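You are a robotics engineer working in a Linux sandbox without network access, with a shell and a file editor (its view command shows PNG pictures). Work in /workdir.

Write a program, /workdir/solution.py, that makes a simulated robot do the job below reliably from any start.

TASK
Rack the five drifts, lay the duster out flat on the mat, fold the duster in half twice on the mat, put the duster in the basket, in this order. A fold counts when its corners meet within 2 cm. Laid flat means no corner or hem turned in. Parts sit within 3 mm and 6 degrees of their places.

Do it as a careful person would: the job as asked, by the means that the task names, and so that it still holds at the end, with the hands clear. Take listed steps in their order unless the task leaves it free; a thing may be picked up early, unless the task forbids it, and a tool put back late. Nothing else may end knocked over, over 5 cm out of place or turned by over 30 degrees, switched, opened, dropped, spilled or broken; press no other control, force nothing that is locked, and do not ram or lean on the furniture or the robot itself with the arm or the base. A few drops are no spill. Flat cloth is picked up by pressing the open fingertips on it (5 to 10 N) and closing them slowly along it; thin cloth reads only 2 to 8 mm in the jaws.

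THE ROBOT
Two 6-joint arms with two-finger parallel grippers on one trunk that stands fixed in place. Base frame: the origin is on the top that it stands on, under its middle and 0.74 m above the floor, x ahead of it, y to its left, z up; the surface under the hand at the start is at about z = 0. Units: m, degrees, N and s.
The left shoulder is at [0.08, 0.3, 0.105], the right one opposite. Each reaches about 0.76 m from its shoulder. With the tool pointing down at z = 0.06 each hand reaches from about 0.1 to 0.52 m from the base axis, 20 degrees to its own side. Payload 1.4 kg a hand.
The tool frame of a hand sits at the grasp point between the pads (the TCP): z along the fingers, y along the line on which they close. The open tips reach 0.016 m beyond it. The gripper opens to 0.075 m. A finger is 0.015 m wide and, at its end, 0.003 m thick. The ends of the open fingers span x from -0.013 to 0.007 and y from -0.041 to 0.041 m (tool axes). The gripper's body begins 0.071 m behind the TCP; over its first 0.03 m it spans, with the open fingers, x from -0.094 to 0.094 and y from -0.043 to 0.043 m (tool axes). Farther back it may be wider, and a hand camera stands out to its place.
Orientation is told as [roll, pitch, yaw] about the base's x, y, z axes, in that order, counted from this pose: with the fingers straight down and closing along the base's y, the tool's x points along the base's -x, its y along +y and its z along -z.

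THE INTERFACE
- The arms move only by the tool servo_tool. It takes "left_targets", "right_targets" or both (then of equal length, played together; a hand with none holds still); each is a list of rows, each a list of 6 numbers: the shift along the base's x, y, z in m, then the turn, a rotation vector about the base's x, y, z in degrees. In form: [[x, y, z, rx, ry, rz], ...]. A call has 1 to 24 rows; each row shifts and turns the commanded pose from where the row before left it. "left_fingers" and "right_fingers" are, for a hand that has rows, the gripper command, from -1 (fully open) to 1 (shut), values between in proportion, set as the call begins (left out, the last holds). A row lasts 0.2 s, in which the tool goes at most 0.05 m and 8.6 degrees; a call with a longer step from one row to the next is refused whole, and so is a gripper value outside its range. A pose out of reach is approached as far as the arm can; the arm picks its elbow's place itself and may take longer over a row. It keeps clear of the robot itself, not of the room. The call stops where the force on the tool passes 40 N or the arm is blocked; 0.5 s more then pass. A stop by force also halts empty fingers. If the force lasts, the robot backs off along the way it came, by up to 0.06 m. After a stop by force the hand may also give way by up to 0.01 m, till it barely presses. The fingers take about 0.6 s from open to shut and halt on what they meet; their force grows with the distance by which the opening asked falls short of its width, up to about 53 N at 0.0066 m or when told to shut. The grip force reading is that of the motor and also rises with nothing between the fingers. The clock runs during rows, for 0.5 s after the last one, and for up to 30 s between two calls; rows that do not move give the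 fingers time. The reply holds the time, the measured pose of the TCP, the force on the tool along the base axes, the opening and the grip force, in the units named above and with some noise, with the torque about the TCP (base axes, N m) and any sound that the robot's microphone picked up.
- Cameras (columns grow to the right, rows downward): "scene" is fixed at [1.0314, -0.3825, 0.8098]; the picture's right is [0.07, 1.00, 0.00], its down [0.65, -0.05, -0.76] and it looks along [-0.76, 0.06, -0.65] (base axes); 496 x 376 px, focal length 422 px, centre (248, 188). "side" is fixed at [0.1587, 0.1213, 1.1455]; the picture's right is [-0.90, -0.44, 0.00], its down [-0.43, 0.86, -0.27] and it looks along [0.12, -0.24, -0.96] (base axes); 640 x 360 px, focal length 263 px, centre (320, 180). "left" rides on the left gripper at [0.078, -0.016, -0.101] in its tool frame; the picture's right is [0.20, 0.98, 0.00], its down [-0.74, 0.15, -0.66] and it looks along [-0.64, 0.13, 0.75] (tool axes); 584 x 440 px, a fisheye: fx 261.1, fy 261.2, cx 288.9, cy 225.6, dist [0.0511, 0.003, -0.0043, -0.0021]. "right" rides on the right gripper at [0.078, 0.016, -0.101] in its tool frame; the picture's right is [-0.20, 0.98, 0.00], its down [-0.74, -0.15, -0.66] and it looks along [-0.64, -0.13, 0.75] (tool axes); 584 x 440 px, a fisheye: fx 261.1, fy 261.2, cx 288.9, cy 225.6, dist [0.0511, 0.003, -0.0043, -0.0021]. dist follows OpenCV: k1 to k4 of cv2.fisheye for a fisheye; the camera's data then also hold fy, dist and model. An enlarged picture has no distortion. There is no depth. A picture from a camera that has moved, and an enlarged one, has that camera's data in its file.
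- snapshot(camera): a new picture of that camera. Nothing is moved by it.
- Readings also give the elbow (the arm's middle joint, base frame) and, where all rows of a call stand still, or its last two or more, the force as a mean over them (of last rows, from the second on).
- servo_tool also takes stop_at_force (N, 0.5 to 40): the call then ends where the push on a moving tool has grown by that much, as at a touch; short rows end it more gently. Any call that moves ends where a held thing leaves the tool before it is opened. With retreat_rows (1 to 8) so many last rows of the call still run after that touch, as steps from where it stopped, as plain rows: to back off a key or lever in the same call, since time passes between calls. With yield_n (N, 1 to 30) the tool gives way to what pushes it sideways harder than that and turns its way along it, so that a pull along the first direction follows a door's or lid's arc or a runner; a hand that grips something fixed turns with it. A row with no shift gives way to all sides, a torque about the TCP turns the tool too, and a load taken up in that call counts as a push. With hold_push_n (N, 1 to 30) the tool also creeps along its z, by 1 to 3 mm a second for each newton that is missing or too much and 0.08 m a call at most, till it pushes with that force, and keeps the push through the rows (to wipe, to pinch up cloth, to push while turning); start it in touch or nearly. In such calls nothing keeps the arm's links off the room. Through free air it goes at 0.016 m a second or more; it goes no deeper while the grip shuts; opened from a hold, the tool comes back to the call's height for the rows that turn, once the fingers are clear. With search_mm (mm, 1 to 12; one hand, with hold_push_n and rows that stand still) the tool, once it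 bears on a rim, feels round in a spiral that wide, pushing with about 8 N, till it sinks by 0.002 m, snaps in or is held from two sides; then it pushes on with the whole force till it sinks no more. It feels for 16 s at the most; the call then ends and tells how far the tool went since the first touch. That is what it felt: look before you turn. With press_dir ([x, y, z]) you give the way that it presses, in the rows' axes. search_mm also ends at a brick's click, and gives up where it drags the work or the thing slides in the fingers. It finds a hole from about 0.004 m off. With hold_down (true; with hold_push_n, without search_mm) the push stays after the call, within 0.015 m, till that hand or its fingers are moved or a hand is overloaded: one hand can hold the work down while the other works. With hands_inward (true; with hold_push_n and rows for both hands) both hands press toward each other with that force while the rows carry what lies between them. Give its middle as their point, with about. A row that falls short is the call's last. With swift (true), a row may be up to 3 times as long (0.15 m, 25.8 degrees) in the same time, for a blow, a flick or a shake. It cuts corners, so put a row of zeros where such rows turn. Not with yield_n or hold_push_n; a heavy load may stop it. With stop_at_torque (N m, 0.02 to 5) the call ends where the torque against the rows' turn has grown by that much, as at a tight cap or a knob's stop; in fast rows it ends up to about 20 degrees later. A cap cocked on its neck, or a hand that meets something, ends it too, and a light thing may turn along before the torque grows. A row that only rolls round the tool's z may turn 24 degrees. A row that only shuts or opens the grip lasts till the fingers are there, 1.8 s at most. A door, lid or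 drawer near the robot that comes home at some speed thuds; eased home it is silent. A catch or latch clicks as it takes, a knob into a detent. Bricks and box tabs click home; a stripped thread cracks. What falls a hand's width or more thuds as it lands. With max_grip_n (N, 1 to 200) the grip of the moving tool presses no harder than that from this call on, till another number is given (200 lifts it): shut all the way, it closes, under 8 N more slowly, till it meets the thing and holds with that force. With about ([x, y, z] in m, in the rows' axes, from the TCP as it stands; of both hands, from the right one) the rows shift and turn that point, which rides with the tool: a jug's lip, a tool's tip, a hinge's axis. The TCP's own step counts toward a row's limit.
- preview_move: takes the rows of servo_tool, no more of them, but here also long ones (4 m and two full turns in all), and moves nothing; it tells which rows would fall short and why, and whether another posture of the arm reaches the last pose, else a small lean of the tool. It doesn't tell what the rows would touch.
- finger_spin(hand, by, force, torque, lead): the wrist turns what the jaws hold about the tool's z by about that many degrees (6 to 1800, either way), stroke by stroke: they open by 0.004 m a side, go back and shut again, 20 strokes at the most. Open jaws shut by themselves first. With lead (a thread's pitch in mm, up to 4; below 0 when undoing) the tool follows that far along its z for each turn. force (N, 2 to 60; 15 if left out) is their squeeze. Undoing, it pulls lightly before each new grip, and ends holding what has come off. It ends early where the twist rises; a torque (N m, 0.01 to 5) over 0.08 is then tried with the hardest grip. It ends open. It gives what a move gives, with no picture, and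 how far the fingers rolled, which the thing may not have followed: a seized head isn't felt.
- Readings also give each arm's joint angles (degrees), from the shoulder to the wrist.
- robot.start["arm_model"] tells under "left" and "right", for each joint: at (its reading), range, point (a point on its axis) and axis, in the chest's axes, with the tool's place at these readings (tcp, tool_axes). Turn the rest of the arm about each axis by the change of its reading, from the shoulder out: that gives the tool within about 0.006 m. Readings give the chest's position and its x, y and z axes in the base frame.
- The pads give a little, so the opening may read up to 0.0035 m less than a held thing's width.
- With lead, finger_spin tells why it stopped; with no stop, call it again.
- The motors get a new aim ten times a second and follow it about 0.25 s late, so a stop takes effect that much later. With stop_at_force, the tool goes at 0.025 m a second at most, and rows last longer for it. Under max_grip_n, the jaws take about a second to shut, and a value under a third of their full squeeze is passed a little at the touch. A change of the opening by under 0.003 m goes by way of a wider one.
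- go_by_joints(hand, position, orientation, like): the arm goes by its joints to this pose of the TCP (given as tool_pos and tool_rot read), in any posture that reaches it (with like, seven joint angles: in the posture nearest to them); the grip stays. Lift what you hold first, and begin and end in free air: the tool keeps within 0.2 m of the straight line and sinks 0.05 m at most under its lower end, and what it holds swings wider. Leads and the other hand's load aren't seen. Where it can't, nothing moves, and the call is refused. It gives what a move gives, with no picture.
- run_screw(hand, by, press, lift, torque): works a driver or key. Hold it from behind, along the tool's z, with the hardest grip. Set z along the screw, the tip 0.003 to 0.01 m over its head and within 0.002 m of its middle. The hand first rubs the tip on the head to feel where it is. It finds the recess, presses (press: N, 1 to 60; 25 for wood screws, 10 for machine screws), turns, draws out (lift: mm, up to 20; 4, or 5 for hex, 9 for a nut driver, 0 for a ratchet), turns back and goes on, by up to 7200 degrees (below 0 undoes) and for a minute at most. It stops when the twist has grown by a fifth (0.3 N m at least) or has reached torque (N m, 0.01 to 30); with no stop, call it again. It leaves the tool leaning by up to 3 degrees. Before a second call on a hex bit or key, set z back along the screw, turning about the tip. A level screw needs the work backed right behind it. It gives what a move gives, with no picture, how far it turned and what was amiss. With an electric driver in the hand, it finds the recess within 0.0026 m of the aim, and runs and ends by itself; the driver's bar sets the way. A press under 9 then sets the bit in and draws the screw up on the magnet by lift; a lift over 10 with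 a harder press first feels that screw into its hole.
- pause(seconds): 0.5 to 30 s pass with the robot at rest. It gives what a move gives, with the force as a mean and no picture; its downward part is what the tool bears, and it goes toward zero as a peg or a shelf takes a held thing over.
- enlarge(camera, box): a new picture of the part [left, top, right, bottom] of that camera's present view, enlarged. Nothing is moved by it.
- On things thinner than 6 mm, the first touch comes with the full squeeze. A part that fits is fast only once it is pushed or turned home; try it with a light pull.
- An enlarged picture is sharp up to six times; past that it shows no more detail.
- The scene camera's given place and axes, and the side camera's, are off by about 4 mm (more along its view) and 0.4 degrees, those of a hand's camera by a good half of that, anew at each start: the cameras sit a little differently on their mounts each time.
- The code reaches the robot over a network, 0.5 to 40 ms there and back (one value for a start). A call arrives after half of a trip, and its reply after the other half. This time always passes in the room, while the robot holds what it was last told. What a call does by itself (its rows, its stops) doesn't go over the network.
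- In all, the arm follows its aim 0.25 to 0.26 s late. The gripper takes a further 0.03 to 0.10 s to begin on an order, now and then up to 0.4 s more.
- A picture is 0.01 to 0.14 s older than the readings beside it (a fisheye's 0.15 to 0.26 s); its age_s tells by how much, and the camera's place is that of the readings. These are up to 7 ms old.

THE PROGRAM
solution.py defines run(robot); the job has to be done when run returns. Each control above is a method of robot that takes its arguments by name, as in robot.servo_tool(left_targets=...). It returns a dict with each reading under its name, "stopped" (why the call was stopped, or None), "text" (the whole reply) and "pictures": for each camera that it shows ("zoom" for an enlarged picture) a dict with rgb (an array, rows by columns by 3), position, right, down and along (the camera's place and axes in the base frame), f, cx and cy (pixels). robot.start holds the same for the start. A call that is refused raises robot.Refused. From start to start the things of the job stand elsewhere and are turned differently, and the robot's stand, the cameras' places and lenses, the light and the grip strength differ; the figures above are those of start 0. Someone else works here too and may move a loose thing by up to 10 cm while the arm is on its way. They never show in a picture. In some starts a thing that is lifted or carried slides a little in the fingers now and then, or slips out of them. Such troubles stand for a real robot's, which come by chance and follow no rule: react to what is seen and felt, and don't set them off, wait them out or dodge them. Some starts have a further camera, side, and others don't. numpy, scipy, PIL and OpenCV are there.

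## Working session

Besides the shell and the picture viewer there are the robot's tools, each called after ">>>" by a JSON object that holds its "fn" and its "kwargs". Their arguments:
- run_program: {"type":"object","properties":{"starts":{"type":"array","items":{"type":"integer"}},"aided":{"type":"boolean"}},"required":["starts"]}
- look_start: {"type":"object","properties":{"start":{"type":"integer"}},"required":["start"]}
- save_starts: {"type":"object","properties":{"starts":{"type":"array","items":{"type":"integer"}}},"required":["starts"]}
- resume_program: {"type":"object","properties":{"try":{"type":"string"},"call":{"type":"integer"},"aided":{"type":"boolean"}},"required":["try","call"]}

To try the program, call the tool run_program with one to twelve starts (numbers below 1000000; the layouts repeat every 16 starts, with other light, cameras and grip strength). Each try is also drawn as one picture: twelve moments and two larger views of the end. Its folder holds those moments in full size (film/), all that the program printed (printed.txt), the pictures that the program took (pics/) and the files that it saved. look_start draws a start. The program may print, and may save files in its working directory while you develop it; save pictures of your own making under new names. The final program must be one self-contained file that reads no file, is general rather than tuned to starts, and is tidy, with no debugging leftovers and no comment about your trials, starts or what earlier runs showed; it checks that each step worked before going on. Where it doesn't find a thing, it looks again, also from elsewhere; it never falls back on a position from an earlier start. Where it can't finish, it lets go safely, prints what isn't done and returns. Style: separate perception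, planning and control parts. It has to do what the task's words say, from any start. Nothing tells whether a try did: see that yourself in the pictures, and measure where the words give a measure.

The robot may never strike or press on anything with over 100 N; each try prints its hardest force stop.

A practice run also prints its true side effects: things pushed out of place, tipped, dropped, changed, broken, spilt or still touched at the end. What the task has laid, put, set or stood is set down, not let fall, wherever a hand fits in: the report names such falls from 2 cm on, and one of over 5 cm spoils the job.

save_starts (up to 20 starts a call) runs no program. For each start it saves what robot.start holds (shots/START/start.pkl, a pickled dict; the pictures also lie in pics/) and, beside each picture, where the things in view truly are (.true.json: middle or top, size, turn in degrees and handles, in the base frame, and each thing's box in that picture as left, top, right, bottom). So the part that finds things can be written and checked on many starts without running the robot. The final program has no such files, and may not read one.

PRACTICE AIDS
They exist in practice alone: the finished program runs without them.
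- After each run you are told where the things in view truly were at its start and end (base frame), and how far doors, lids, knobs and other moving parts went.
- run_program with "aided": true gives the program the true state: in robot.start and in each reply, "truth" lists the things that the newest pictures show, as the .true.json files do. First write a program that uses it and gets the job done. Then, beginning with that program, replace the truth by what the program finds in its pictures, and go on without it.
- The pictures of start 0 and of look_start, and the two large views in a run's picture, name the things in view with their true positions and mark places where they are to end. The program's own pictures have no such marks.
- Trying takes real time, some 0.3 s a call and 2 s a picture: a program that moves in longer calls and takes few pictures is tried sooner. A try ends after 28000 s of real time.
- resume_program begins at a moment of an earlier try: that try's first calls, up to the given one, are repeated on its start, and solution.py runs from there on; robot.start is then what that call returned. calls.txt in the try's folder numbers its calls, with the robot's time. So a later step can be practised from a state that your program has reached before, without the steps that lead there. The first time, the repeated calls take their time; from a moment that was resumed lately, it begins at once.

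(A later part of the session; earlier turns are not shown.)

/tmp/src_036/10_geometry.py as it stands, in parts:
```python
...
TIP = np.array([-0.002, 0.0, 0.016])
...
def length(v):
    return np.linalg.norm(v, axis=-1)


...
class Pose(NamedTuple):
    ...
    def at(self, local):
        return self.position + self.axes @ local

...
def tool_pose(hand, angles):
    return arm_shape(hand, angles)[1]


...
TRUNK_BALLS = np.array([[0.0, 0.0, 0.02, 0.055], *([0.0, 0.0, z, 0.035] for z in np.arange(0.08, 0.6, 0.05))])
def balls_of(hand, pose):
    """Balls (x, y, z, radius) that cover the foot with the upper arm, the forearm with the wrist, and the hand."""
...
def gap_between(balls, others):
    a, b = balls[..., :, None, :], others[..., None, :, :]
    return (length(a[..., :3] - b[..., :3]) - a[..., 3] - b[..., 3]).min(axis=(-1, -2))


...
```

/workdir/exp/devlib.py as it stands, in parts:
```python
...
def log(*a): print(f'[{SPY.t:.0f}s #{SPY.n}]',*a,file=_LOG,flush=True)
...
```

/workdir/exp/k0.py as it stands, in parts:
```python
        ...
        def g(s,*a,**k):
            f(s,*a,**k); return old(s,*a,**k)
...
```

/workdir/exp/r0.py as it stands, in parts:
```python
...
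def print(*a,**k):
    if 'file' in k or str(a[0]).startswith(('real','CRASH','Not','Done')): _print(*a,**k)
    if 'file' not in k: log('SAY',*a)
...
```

View /workdir/my/m.png

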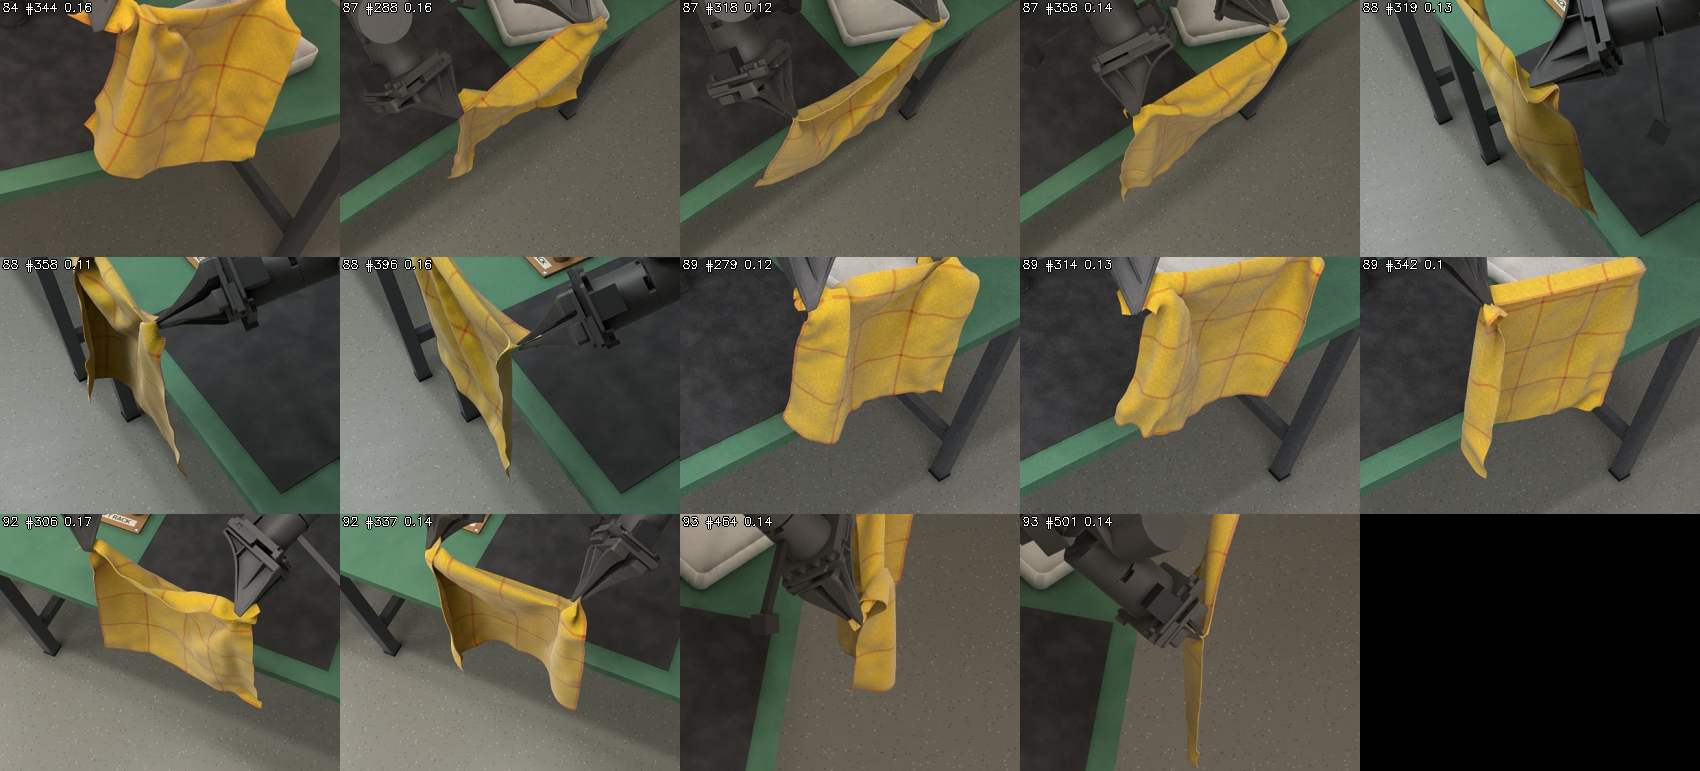

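```bash
cd /workdir && cp /tmp/src_036/* src/; python3 - <<'E'
from dev import *
import re
for f in sorted(glob.glob('runs/0[123]*/log.txt')):
    for l in open(f):
        m=re.search(r"txt: (\w+) hand.*meet the robot's body; short by ([\d.]+) m and ([\d.]+).*?(\[.*\]) (\[.*\])",l)
        if m:
            h=m[1]; a=np.delete(eval(m[4] if h=='left' else m[5]),2); P=tool_pose(h,a); u,lo,g=balls_of(h,P)
            d=length(u[:,None,:3]-g[None,:,:3])-u[:,None,3]-g[None,:,3]; i,j=np.unravel_index(d.argmin(),d.shape)
            d2=length(TRUNK_BALLS[:,None,:3]-g[None,:,:3])-TRUNK_BALLS[:,None,3]-g[None,:,3]; i2,j2=np.unravel_index(d2.argmin(),d2.shape)
            print(f[5:16],h[0],a.round().astype(int),m[2],m[3],f'own {d.min():.3f} ({i},{j}) trunk-hand {d2.min():.3f} ({i2},{j2}) trunk-arm {gap_between(lo,TRUNK_BALLS):.3f}',P.at(TIP).round(2))
E
```

```text
020_start61 r [-70 -35 128  84  78  33] 0.01 3.0 own 0.024 (2,8) trunk-hand 0.236 (5,0) trunk-arm 0.105 [ 0.15 -0.37  0.12]
020_start61 r [-70 -36 128  84  76  34] 0.004 2.0 own 0.029 (2,8) trunk-hand 0.235 (5,0) trunk-arm 0.101 [ 0.16 -0.36  0.12]
020_start61 r [-71 -34 129  83  74  26] 0.016 5.0 own 0.022 (6,0) trunk-hand 0.233 (4,0) trunk-arm 0.107 [ 0.15 -0.37  0.12]
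020_start61 r [-69 -34 130  81  75  28] 0.018 5.0 own 0.024 (6,0) trunk-hand 0.235 (4,0) trunk-arm 0.109 [ 0.16 -0.37  0.11]
020_start61 r [-69 -36 130  81  76  30] 0.019 6.0 own 0.025 (6,0) trunk-hand 0.233 (4,0) trunk-arm 0.104 [ 0.15 -0.37  0.11]
020_start65 r [-51 -39 135  74  86 -45] 0.004 3.0 own 0.023 (2,8) trunk-hand 0.305 (3,0) trunk-arm 0.118 [ 0.12 -0.4   0.09]
020_start65 r [-55 -28 134  76  87 -48] 0.011 3.0 own 0.022 (2,8) trunk-hand 0.323 (3,0) trunk-arm 0.144 [ 0.11 -0.4   0.07]
020_start65 r [-55 -28 134  76  87 -48] 0.018 3.0 own 0.023 (2,8) trunk-hand 0.323 (3,0) trunk-arm 0.144 [ 0.11 -0.4   0.07]
020_start65 r [-55 -28 134  76  87 -48] 0.018 3.0 own 0.023 (2,8) trunk-hand 0.323 (3,0) trunk-arm 0.144 [ 0.11 -0.4   0.07]
020_start65 r [-55 -28 134  76  87 -48] 0.016 3.0 own 0.023 (2,8) trunk-hand 0.323 (3,0) trunk-arm 0.144 [ 0.11 -0.4   0.07]
020_start65 r [-55 -28 134  76  87 -48] 0.017 3.0 own 0.023 (2,8) trunk-hand 0.323 (3,0) trunk-arm 0.144 [ 0.11 -0.4   0.07]
020_start65 r [-55 -28 134  76  87 -48] 0.017 3.0 own 0.023 (2,8) trunk-hand 0.323 (3,0) trunk-arm 0.144 [ 0.11 -0.4   0.07]
020_start65 r [-55 -28 134  76  87 -48] 0.017 3.0 own 0.023 (2,8) trunk-hand 0.323 (3,0) trunk-arm 0.144 [ 0.11 -0.4   0.07]
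020_start65 r [-55 -28 134  76  87 -48] 0.017 3.0 own 0.023 (2,8) trunk-hand 0.323 (3,0) trunk-arm 0.144 [ 0.11 -0.4   0.07]
020_start65 r [-55 -28 134  76  87 -48] 0.019 3.0 own 0.023 (2,8) trunk-hand 0.323 (3,0) trunk-arm 0.144 [ 0.11 -0.4   0.07]
020_start65 r [-55 -28 134  76  87 -48] 0.018 3.0 own 0.023 (2,8) trunk-hand 0.323 (3,0) trunk-arm 0.144 [ 0.11 -0.4   0.07]
020_start65 r [-55 -28 134  76  87 -48] 0.018 3.0 own 0.023 (2,8) trunk-hand 0.323 (3,0) trunk-arm 0.144 [ 0.11 -0.4   0.07]
020_start65 r [-55 -28 134  76  87 -48] 0.019 3.0 own 0.023 (2,8) trunk-hand 0.323 (3,0) trunk-arm 0.144 [ 0.11 -0.4   0.07]
020_start65 r [-55 -28 134  76  87 -48] 0.018 3.0 own 0.023 (2,8) trunk-hand 0.323 (3,0) trunk-arm 0.144 [ 0.11 -0.4   0.07]
020_start65 r [-55 -28 134  76  87 -48] 0.018 3.0 own 0.023 (2,8) trunk-hand 0.323 (3,0) trunk-arm 0.144 [ 0.11 -0.4   0.07]
020_start65 r [-55 -28 134  76  87 -48] 0.018 3.0 own 0.023 (2,8) trunk-hand 0.323 (3,0) trunk-arm 0.144 [ 0.11 -0.4   0.07]
020_start65 r [-55 -28 134  76  87 -48] 0.018 3.0 own 0.023 (2,8) trunk-hand 0.323 (3,0) trunk-arm 0.144 [ 0.11 -0.4   0.07]
020_start65 r [-55 -28 134  76  87 -48] 0.018 3.0 own 0.022 (2,8) trunk-hand 0.323 (3,0) trunk-arm 0.144 [ 0.11 -0.4   0.07]
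020_start65 r [-55 -28 134  76  87 -48] 0.018 3.0 own 0.022 (2,8) trunk-hand 0.323 (3,0) trunk-arm 0.144 [ 0.11 -0.4   0.07]
020_start65 r [-55 -28 134  76  86 -48] 0.018 3.0 own 0.022 (2,8) trunk-hand 0.323 (3,0) trunk-arm 0.144 [ 0.11 -0.4   0.07]
020_start65 r [-55 -28 134  76  86 -48] 0.018 3.0 own 0.022 (2,8) trunk-hand 0.323 (3,0) trunk-arm 0.144 [ 0.11 -0.4   0.07]
020_start65 r [-55 -28 134  76  86 -48] 0.018 3.0 own 0.022 (2,8) trunk-hand 0.323 (3,0) trunk-arm 0.144 [ 0.11 -0.4   0.07]
020_start65 r [-55 -28 134  76  86 -48] 0.018 3.0 own 0.023 (2,8) trunk-hand 0.323 (3,0) trunk-arm 0.144 [ 0.11 -0.4   0.07]
020_start65 r [-55 -28 134  76  86 -48] 0.018 3.0 own 0.023 (2,8) trunk-hand 0.323 (3,0) trunk-arm 0.144 [ 0.11 -0.4   0.07]
020_start65 r [-55 -28 134  76  86 -48] 0.019 3.0 own 0.023 (2,8) trunk-hand 0.323 (3,0) trunk-arm 0.144 [ 0.11 -0.4   0.07]
020_start65 r [-55 -28 134  76  86 -48] 0.018 3.0 own 0.023 (2,8) trunk-hand 0.323 (3,0) trunk-arm 0.144 [ 0.11 -0.4   0.07]
020_start65 r [-55 -28 134  76  86 -48] 0.018 3.0 own 0.023 (2,8) trunk-hand 0.323 (3,0) trunk-arm 0.144 [ 0.11 -0.4   0.07]
020_start65 r [-55 -28 134  76  86 -48] 0.018 3.0 own 0.023 (2,8) trunk-hand 0.323 (3,0) trunk-arm 0.144 [ 0.11 -0.4   0.07]
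020_start65 r [-55 -28 134  76  86 -48] 0.02 3.0 own 0.023 (2,8) trunk-hand 0.323 (3,0) trunk-arm 0.144 [ 0.11 -0.4   0.07]
020_start65 r [-55 -28 134  76  86 -48] 0.017 3.0 own 0.023 (2,8) trunk-hand 0.323 (3,0) trunk-arm 0.144 [ 0.11 -0.4   0.07]
020_start65 r [-55 -28 134  76  86 -48] 0.018 3.0 own 0.023 (2,8) trunk-hand 0.323 (3,0) trunk-arm 0.144 [ 0.11 -0.4   0.07]
020_start66 r [-48 -19 134  78  85 -44] 0.005 2.0 own 0.012 (2,8) trunk-hand 0.327 (3,0) trunk-arm 0.179 [ 0.11 -0.38  0.06]
020_start66 r [-48 -19 134  78  85 -44] 0.015 5.0 own 0.012 (2,8) trunk-hand 0.327 (3,0) trunk-arm 0.179 [ 0.11 -0.38  0.06]
020_start66 r [-48 -19 134  78  85 -44] 0.015 4.0 own 0.012 (2,8) trunk-hand 0.327 (3,0) trunk-arm 0.179 [ 0.11 -0.38  0.06]
020_start70 r [ 58 -28 139  71  90  82] 0.011 1.0 own 0.017 (2,5) trunk-hand 0.049 (3,0) trunk-arm 0.152 [ 0.09 -0.17  0.05]
020_start70 r [ 55 -26 146  57  88  81] 0.004 0.0 own 0.019 (2,5) trunk-hand 0.044 (2,0) trunk-arm 0.158 [ 0.11 -0.15  0.02]
020_start70 r [ 55 -26 146  57  88  81] 0.0 0.0 own 0.019 (2,5) trunk-hand 0.044 (2,0) trunk-arm 0.158 [ 0.11 -0.15  0.02]
020_start70 r [ 55 -26 147  55  87  81] 0.0 0.0 own 0.019 (2,5) trunk-hand 0.042 (2,0) trunk-arm 0.157 [ 0.11 -0.15  0.01]
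036_start73 r [-76 -10 132  72  79  32] 0.003 1.0 own 0.029 (5,0) trunk-hand 0.311 (4,0) trunk-arm 0.210 [ 0.14 -0.4   0.05]
036_start73 r [-76  -8 133  71  79  32] 0.013 2.0 own 0.029 (5,0) trunk-hand 0.314 (3,0) trunk-arm 0.216 [ 0.14 -0.4   0.05]
036_start73 r [-76  -7 137  65  79  32] 0.006 0.0 own 0.025 (5,0) trunk-hand 0.311 (3,0) trunk-arm 0.220 [ 0.14 -0.4   0.02]
036_start73 r [-75  -4 137  64  80  33] 0.005 1.0 own 0.026 (5,0) trunk-hand 0.316 (3,0) trunk-arm 0.235 [ 0.14 -0.4   0.02]
037_start85 r [ 21 -33 142  54 124 -20] 0.005 8.0 own 0.007 (2,0) trunk-hand 0.259 (4,2) trunk-arm 0.231 [ 0.24 -0.35  0.08]
037_start85 r [ 99 -13 132  76 105 -36] 0.014 2.0 own 0.036 (2,6) trunk-hand 0.041 (2,3) trunk-arm 0.033 [ 0.11 -0.18  0.07]
037_start85 r [ 94 -17 132  75 102 -36] 0.006 1.0 own 0.035 (2,6) trunk-hand 0.053 (2,3) trunk-arm 0.049 [ 0.11 -0.19  0.07]
037_start86 r [ 59 -37 138  61 115 -16] 0.005 8.0 own -0.001 (5,0) trunk-hand 0.144 (3,4) trunk-arm 0.154 [ 0.21 -0.22  0.09]
037_start86 r [101 -12 142  85 133 -15] 0.006 4.0 own -0.002 (7,0) trunk-hand 0.092 (3,2) trunk-arm 0.042 [ 0.18 -0.23  0.11]
037_start86 r [ 98  -8 128  70 104 -46] 0.013 0.0 own 0.068 (2,6) trunk-hand 0.005 (2,3) trunk-arm 0.010 [ 0.11 -0.13  0.06]
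037_start86 r [ 98  -7 130  68 104 -48] 0.005 1.0 own 0.061 (2,6) trunk-hand 0.008 (2,3) trunk-arm 0.010 [ 0.11 -0.14  0.05]
037_start86 r [ 98  -7 130  67 104 -48] 0.003 0.0 own 0.061 (2,6) trunk-hand 0.008 (2,3) trunk-arm 0.011 [ 0.11 -0.14  0.05]
037_start86 r [ 98  -7 130  66 104 -48] 0.005 0.0 own 0.062 (2,6) trunk-hand 0.007 (2,3) trunk-arm 0.009 [ 0.11 -0.14  0.05]
037_start86 r [ 98  -7 131  66 104 -48] 0.006 0.0 own 0.061 (2,6) trunk-hand 0.007 (2,3) trunk-arm 0.009 [ 0.11 -0.14  0.05]
037_start87 r [ 24 -51 133  56  99 -11] 0.006 8.0 own -0.004 (2,0) trunk-hand 0.227 (4,6) trunk-arm 0.227 [ 0.25 -0.26  0.15]
037_start89 r [ 37 -19 135  72  79  58] 0.012 0.0 own 0.032 (2,5) trunk-hand 0.082 (4,0) trunk-arm 0.204 [ 0.12 -0.17  0.06]
037_start89 r [ 97 -11 135  69 107 -49] 0.012 1.0 own 0.035 (2,6) trunk-hand 0.038 (2,3) trunk-arm 0.030 [ 0.13 -0.17  0.05]
037_start89 r [ 97  -9 139  62 107 -50] 0.004 1.0 own 0.035 (2,6) trunk-hand 0.035 (1,3) trunk-arm 0.034 [ 0.13 -0.16  0.03]
037_start89 r [ 97  -9 139  62 107 -50] 0.005 0.0 own 0.036 (2,6) trunk-hand 0.035 (1,3) trunk-arm 0.034 [ 0.13 -0.16  0.03]
037_start91 r [ 95 -12 133  76 104 -48] 0.003 0.0 own 0.034 (2,6) trunk-hand 0.046 (2,3) trunk-arm 0.033 [ 0.13 -0.18  0.06]
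037_start91 r [ 90 -14 133  74 101 -49] 0.005 0.0 own 0.033 (2,6) trunk-hand 0.053 (2,3) trunk-arm 0.047 [ 0.13 -0.19  0.06]
037_start92 r [102 -16 133  74 102 -50] 0.012 0.0 own 0.034 (2,6) trunk-hand 0.036 (2,3) trunk-arm 0.044 [ 0.1  -0.17  0.06]
037_start92 r [100 -17 134  74 101 -48] 0.011 0.0 own 0.030 (2,6) trunk-hand 0.041 (2,3) trunk-arm 0.047 [ 0.1  -0.18  0.06]
```

```bash
cd /workdir && wc -l src/*.py exp/*.py && cat mk
```

```text
   239 src/10_geometry.py
   154 src/20_views.py
   239 src/30_mat.py
   202 src/40_drifts.py
   142 src/45_duster.py
   123 src/60_paths.py
   105 src/62_drift_plans.py
   245 src/64_cloth_plans.py
   179 src/70_control.py
   163 src/80_racking.py
   246 src/82_duster.py
    21 src/90_run.py
    66 exp/c1.py
    79 exp/c2.py
    47 exp/d1.py
    42 exp/devlib.py
    37 exp/e1.py
     5 exp/e10.py
     8 exp/e11.py
    20 exp/e12.py
    22 exp/e2.py
    33 exp/e3.py
    21 exp/e4.py
    33 exp/e5.py
    21 exp/e6.py
    20 exp/e7.py
    22 exp/e8.py
    59 exp/e9.py
     7 exp/f1.py
     9 exp/f2.py
    32 exp/g0.py
     7 exp/g1.py
    51 exp/h0.py
     7 exp/h1.py
    14 exp/h2.py
    28 exp/h3.py
    11 exp/h4.py
    39 exp/h5.py
    17 exp/h6.py
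    32 exp/k0.py
     9 exp/k1.py
   169 exp/lib0.py
    21 exp/m0.py
     1 exp/m1.py
    28 exp/r0.py
     2 exp/r1.py
  3077 total
#!/bin/bash
# ./mk eN  -> dev build ; ./mk -> final build
cd /workdir
if [ -z "$1" ]; then cat src/*.py > solution.py; else cat src/*.py exp/devlib.py $(for a in "$@"; do echo exp/$a.py; done) > solution.py; fi
python3 -m py_compile solution.py
```

```bash
cd /workdir && cat src/64_cloth_plans.py
```

```text
# ======================================================================================
# Planning: how to hold and lay the duster
# ======================================================================================

LOOKOUT = {RIGHT: [-47, -40, 112, 79, 74, 105], LEFT: [43, 0, 70, 65, 57, 58]}
STROKE_YAW = {RIGHT: 0.0, LEFT: -90.0}
RELEASE_HEIGHT = 0.012
# For the point midway between the hands: x and y from the flat duster's place, z, and the fingers' forward lean.
COURSES = {
    "diagonal": [(0.176, -0.01, 0.245, 0), (0.146, -0.01, 0.2, 0), (0.066, -0.01, 0.15, 0), (-0.054, -0.01, 0.05, 0), (-0.104, -0.01, RELEASE_HEIGHT, 0)],
    "edge": [(-0.084, -0.01, 0.31, 0), (-0.064, -0.01, 0.28, 0), (0.04, 0.0, 0.21, 0), (0.16, 0.01, 0.07, 0), (0.2, 0.01, 0.015, 0)],
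    "rim": [(-0.064, -0.01, 0.32, 0), (-0.044, -0.01, 0.295, 0), (0.086, 0.0, 0.225, 0), (0.226, 0.015, 0.07, 0), (0.266, 0.02, 0.015, 0)],
    "fold": [(0.18, 0.0, 0.15, 0), (0.165, 0.0, 0.125, 10), (0.1, 0.0, 0.09, 20), (0.02, 0.0, 0.04, 30), (-0.005, 0.0, RELEASE_HEIGHT, 30)],
}
TRAIL_START, TRAIL_BEARING = np.array([0.21, 0.05]), -155.0


def lookout(hand, mat):
    """A pose from which the hand's camera overlooks the mat."""
    aside = mat.frame.centre[1] - FOOT[RIGHT][1] + 0.02 if hand == LEFT else 0.0
    return tool_pose(hand, LOOKOUT[hand]).moved(np.array([0.0, aside, 0.0]))


def flat_place(mat):
    """Where the duster is to lie flat: at the mat's far edge, ahead of the right arm's foot."""
    play = (mat.size - DUSTER_SIDE) / 2 - [0.004, 0.012]
    return np.clip(FOOT[RIGHT] + [1.0, 0.035], mat.frame.centre - play, mat.frame.centre + play)


class Grip(NamedTuple):
    """How a hand pinches the cloth at a tip of its outline."""
    tip: Tip
    pose: Pose
    opening: float
    cost: float

    @property
    def yaw(self):
        return bearing(self.pose.axes[:, 1]) - 90

    @property
    def spot(self):
        return self.pose.at(TIP)[:2]


def grip_at(hand, tip, other, aim):
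    """The best pinch at a tip: where the arm can, and always at a straight side, the jaws close along the rim.

    `other` is the other hand's pose; `aim` is the yaw that suits the move to come.
    """
    off, lean, _ = box_points(range(0, 360, 10 if tip.cover < 0.5 else 180), range(-20, 41, 5), (0,)).T
    yaw, askew = bearing(tip.inward) + off, np.abs(wrap(off, 180)) / 90
    spots = tip.point + column(0.022 + 0.009 * askew) * tip.inward
    options = Pose.placing(TIP, at_height(spots, CLOTH_LEVEL + 0.0001 * np.abs(lean)), attitude(yaw, lean))
    cost = (30 * (hardship(hand, options) + hardship(hand, options.moved(0.03 * UP)) + crowding({hand: options, OTHER[hand]: other}))
            + 70 * askew + 0.7 * np.abs(lean) + 0.1 * sideways(hand, options) + 0.3 * np.abs(wrap(yaw - aim)))
    best = cost.argmin()
    return Grip(tip, options.item(best), 0.055 + 0.017 * askew[best], cost[best])


def grips_at(tips, mat, aims):
    """The best pinches of both hands at once, each at its tip."""
    pairs = []
    for first, second in (HANDS, HANDS[::-1]):
        grip = grip_at(first, tips[first], lookout(second, mat).moved(UP), aims[first])
        pairs.append({first: grip, second: grip_at(second, tips[second], grip.pose, aims[second])})
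    return min(pairs, key=cost_of)


def cost_of(grips):
    return sum(grip.cost for grip in grips.values())


def holding_at(hand, xy, z, yaw, lean=0.0, towards=0.0):
    return holding_pose(hand, at_height(xy, z), leaning(lean, towards) @ attitude(yaw))


def set_lower(hand, pose, z):
    """The pose that has the fingertips no higher than z, and the hand upright enough to keep off the table."""
    lean = np.degrees(np.arccos(np.clip(-pose.axes[2, 2], -1, 1)))
    return holding_pose(hand, np.minimum(pose.at(TIP), [np.inf, np.inf, z]), leaning(min(30 - lean, 0), bearing(pose.axes[:, 2])) @ pose.axes)


class Move(NamedTuple):
    """A way to move the duster: pinches, then stretches of stations, each a pose for every hand that holds."""
    kind: str
    grips: dict
    stretches: list


def tip_to_draw(outline, passed_over, mat, basket, random):
    """The tip that is most likely a corner and can be pinched, unless it is near the point to be passed over."""
    def doubt(tip):
        hindered = (max(0.16 - length(tip.point - FOOT[RIGHT]), 0.0) + max(tip.point[0] - mat.table_rim + 0.03, 0.0)
                    + max(0.045 - abs(basket.beyond(tip.point + 0.022 * tip.inward)), 0.0))
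        return (tip.cover - 0.5 * length(tip.point - outline.middle) + 0.02 * random.normal()
                + 0.3 * (length(tip.point - passed_over) < 0.08) + 10 * hindered)

    return min([*outline.tips, Tip(outline.middle, unit(FOOT[RIGHT] - outline.middle))], key=doubt)


def drawing_out(tip, mat):
    """The move that hangs the duster from one tip and trails it across the mat, which draws out the opposite corner."""
    start, end = mat.frame.centre + [0.15, -0.33], mat.frame.centre + [0.01, 0.17]
    yaw = max(bearing(start - end), arm_bearing(RIGHT, end) - 100)
    grip = grip_at(RIGHT, tip, lookout(LEFT, mat), bearing(tip.inward))
    above = (grip.spot + mat.frame.centre + [0.15, -0.1]) / 2
    up = [(above, 0.25, yaw + wrap(grip.yaw - yaw) / 2), (start + [0.0, 0.1], 0.42, yaw), (start, 0.45, yaw)]
    down = [(start + share * (end - start), z, yaw) for share, z in ((0.08, 0.37), (0.45, 0.16), (0.85, 0.04), (1.0, RELEASE_HEIGHT))]
    return Move("tip", {RIGHT: grip}, [[{RIGHT: holding_at(RIGHT, *station)} for station in way] for way in (up, down)])


def swivel_for(left, right):
    """The turn that brings two points side by side before the robot."""
    return wrap(90 - bearing(left - right))


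def laying(kind, grips, span, mat):
    """The move that hangs the duster between both hands and trails it onto the mat along the course of its kind."""
    left, right = grips[LEFT].spot, grips[RIGHT].spot
    swivel, middle, apart = swivel_for(left, right), (left + right) / 2, length(left - right)

    def station(centre, z, lean=0.0, share=1.0):
        half = heading(90 - (1 - share) * swivel) * min(span, apart + share * (span - apart)) / 2
        return {hand: holding_at(hand, centre - MIRROR[hand] * half, z, grip.yaw + share * swivel, lean) for hand, grip in grips.items()}

    top, *rest = np.array(COURSES[kind]) + np.append(flat_place(mat), [0, 0])
    up = [station(middle + share * (top[:2] - middle), rise * top[2], 0.0, share) for share, rise in ((0.2, 0.45), (0.6, 0.85), (1.0, 1.0))]
    return Move(kind, grips, [up, [station(point[:2], *point[2:]) for point in rest]])


def best_grips(pairs, mat):
    """The best pinches at one of these pairs of tips, each given as left, right and an extra cost; or None."""
    options = []
    for left, right, extra in pairs:
        swivel = swivel_for(left.point, right.point)
        if abs(swivel) < 70 and max(left.point[0], right.point[0]) < mat.table_rim - 0.01:
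            grips = grips_at({LEFT: left, RIGHT: right}, mat, {LEFT: -60 - swivel, RIGHT: -30 - swivel})
            if cost_of(grips) < 250:
                options.append((cost_of(grips) + extra, grips))
    return min(options, key=lambda option: option[0], default=(0, None))[1]


def span_of(grips):
    return length(grips[LEFT].spot - grips[RIGHT].spot)


def laying_by_diagonal(outline, mat):
    """The move that lays the duster as a triangle, held by two opposite corners, or None."""
    grips = best_grips([(left, right, 0) for left, right in itertools.permutations(outline.tips, 2)
                        if length(left.point - right.point) > 0.365 and max(left.cover, right.cover) < 0.36], mat)
    return grips and laying("diagonal", grips, min(span_of(grips) + 0.015, 0.385), mat)


def laying_by_edge(outline, mat):
    """The move that opens a triangle, held by one of its ends and by the upper layer at its apex, or None."""
    def upper_layer(tip, other):
        return tip._replace(point=tip.point + 0.011 * (tip.cover > other.cover) * tip.inward)

    pairs = []
    for left, right in itertools.permutations(outline.tips, 2):
        bend, misfit = outline.bend_between(left, right), length(left.point - right.point) - DUSTER_SIDE
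        if -0.05 < misfit < 0.025 and max(left.cover, right.cover) < 0.34 and bend < 0.025:
            pairs.append((upper_layer(left, right), upper_layer(right, left), 4000 * bend + 2000 * abs(misfit)))
    grips = best_grips(pairs, mat)
    return grips and laying("edge", grips, min(span_of(grips) + 0.003, 0.265), mat)


def laying_over_rim(outline, mat):
    """The move that takes an open duster by its near corners and leaves them hanging over the table's rim, or None."""
    left, right = outline.tip_towards(135), outline.tip_towards(-135)
    grips = best_grips([(left, right, 0)], mat) if 0.2 < length(left.point - right.point) < 0.33 else None
    return grips and laying("rim", grips, min(span_of(grips) + 0.003, 0.272), mat)


def pressing(spots):
    """The poses in which these hands press their shut fingertips on the cloth, each at its spot."""
    return {hand: holding_at(hand, spot, CLOTH_LEVEL, STROKE_YAW[hand]) for hand, spot in spots.items()}


def stroke_spots(left, right):
    """Where the hands press on a duster whose near corners are at these points."""
    along = unit(left - right)
    return {hand: corner - 0.045 * across(along) + 0.025 * MIRROR[hand] * along for hand, corner in zip(HANDS, (left, right))}


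def first_fold(outline, mat):
    """The move that lifts a flat duster by the middles of two sides and lays the halves that hang down on each other."""
    corners = outline.corners()
    right, left = corners[:2].mean(axis=0), corners[2:].mean(axis=0)
    grips = grips_at({LEFT: Tip(left, unit(right - left)), RIGHT: Tip(right, unit(left - right))}, mat, {LEFT: -90, RIGHT: -90})
    return laying("fold", grips, span_of(grips), mat)


def rim_balls(basket):
    return np.insert(at_height(rectangle_rim(basket.frame, basket.size, 12)[0], basket.top - 0.01), 3, 0.015, axis=1)


def at_neck(neck):
    """The pose in which the right hand's fingertips stand on the mat at both sides of a neck."""
    return within_reach(RIGHT, Pose.placing(TIP, at_height(neck.centre, CLOTH_LEVEL), attitude(neck.yaw)))


def making_way(xy, right, basket):
    """The pose in which the left hand goes on holding the crease at xy and leaves most room for the right hand."""
    lean, towards, yaw = box_points(range(35, 61, 5), range(-70, 1, 10), range(-120, -89, 10)).T
    options = Pose.placing(TIP, at_height(xy, 0.022), leaning(lean, towards) @ attitude(yaw, 0 * yaw))
    cost = (awkwardness(LEFT, options, 0.0, rim_balls(basket)) + 0.5 * (lean - yaw)
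            - 5000 * np.minimum(gap_between_arms({LEFT: options, RIGHT: right}), ARM_SPARE + 0.006))
    return options.item(cost.argmin())


def holding_end(right, apart, z):
    """The station in which the hands hold the end of the halved duster, with the left one at `apart` from the right one."""
    towards = bearing(-apart)
    return {LEFT: holding_at(LEFT, right + apart, z, towards - 90, 35, towards),
            RIGHT: holding_at(RIGHT, right, z, towards + 50, 15, towards + 180)}


def trailing_end(left, right, span, mat):
    """Stretches that hang the halved duster by the end held at these points, and trail its other end over the mat."""
    start, swivel = flat_place(mat) + TRAIL_START, wrap(TRAIL_BEARING - 90 - bearing(left - right))

    def station(xy, z, share=1.0):
        return holding_end(xy, span * heading(TRAIL_BEARING - 90 - (1 - share) * swivel), z)

    return [[station(right + way * (start - right), z, share) for way, z, share in ((0.2, 0.14, 0.4), (0.6, 0.27, 0.8), (1, 0.305, 1))],
            [station(start + way * heading(TRAIL_BEARING), z) for way, z in ((0.015, 0.27), (0.135, 0.2), (0.275, 0.14))]]


def doubling_back(neck, span):
    """Stations that bring the held end back over the trailed end, whose open corner has this neck."""
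    apart = span * heading(TRAIL_BEARING - 84)
    return [holding_end(neck.centre + way * heading(TRAIL_BEARING), apart, z) for way, z in ((0.125, 0.125), (0.055, 0.09), (0.012, 0.04), (0.008, 0.022))]


def stowing(neck, basket):
    """Stations that draw the folded duster, held at this neck, over the basket's rim and along a diagonal of it."""
    outward = 115 + wrap(basket.frame.yaw + 45 - 115, 90)
    along = [(-0.2, 0.11), (-0.1, 0.11), (0.0, 0.085), (0.07, 0.05), (0.088, 0.022)]
    first = neck.centre + 0.07 * heading(neck.yaw + 45)
    return ([{RIGHT: holding_at(RIGHT, first, 0.08, neck.yaw + 40)}]
            + [{RIGHT: holding_at(RIGHT, basket.frame.centre + way * heading(outward), z, outward)} for way, z in along])
```

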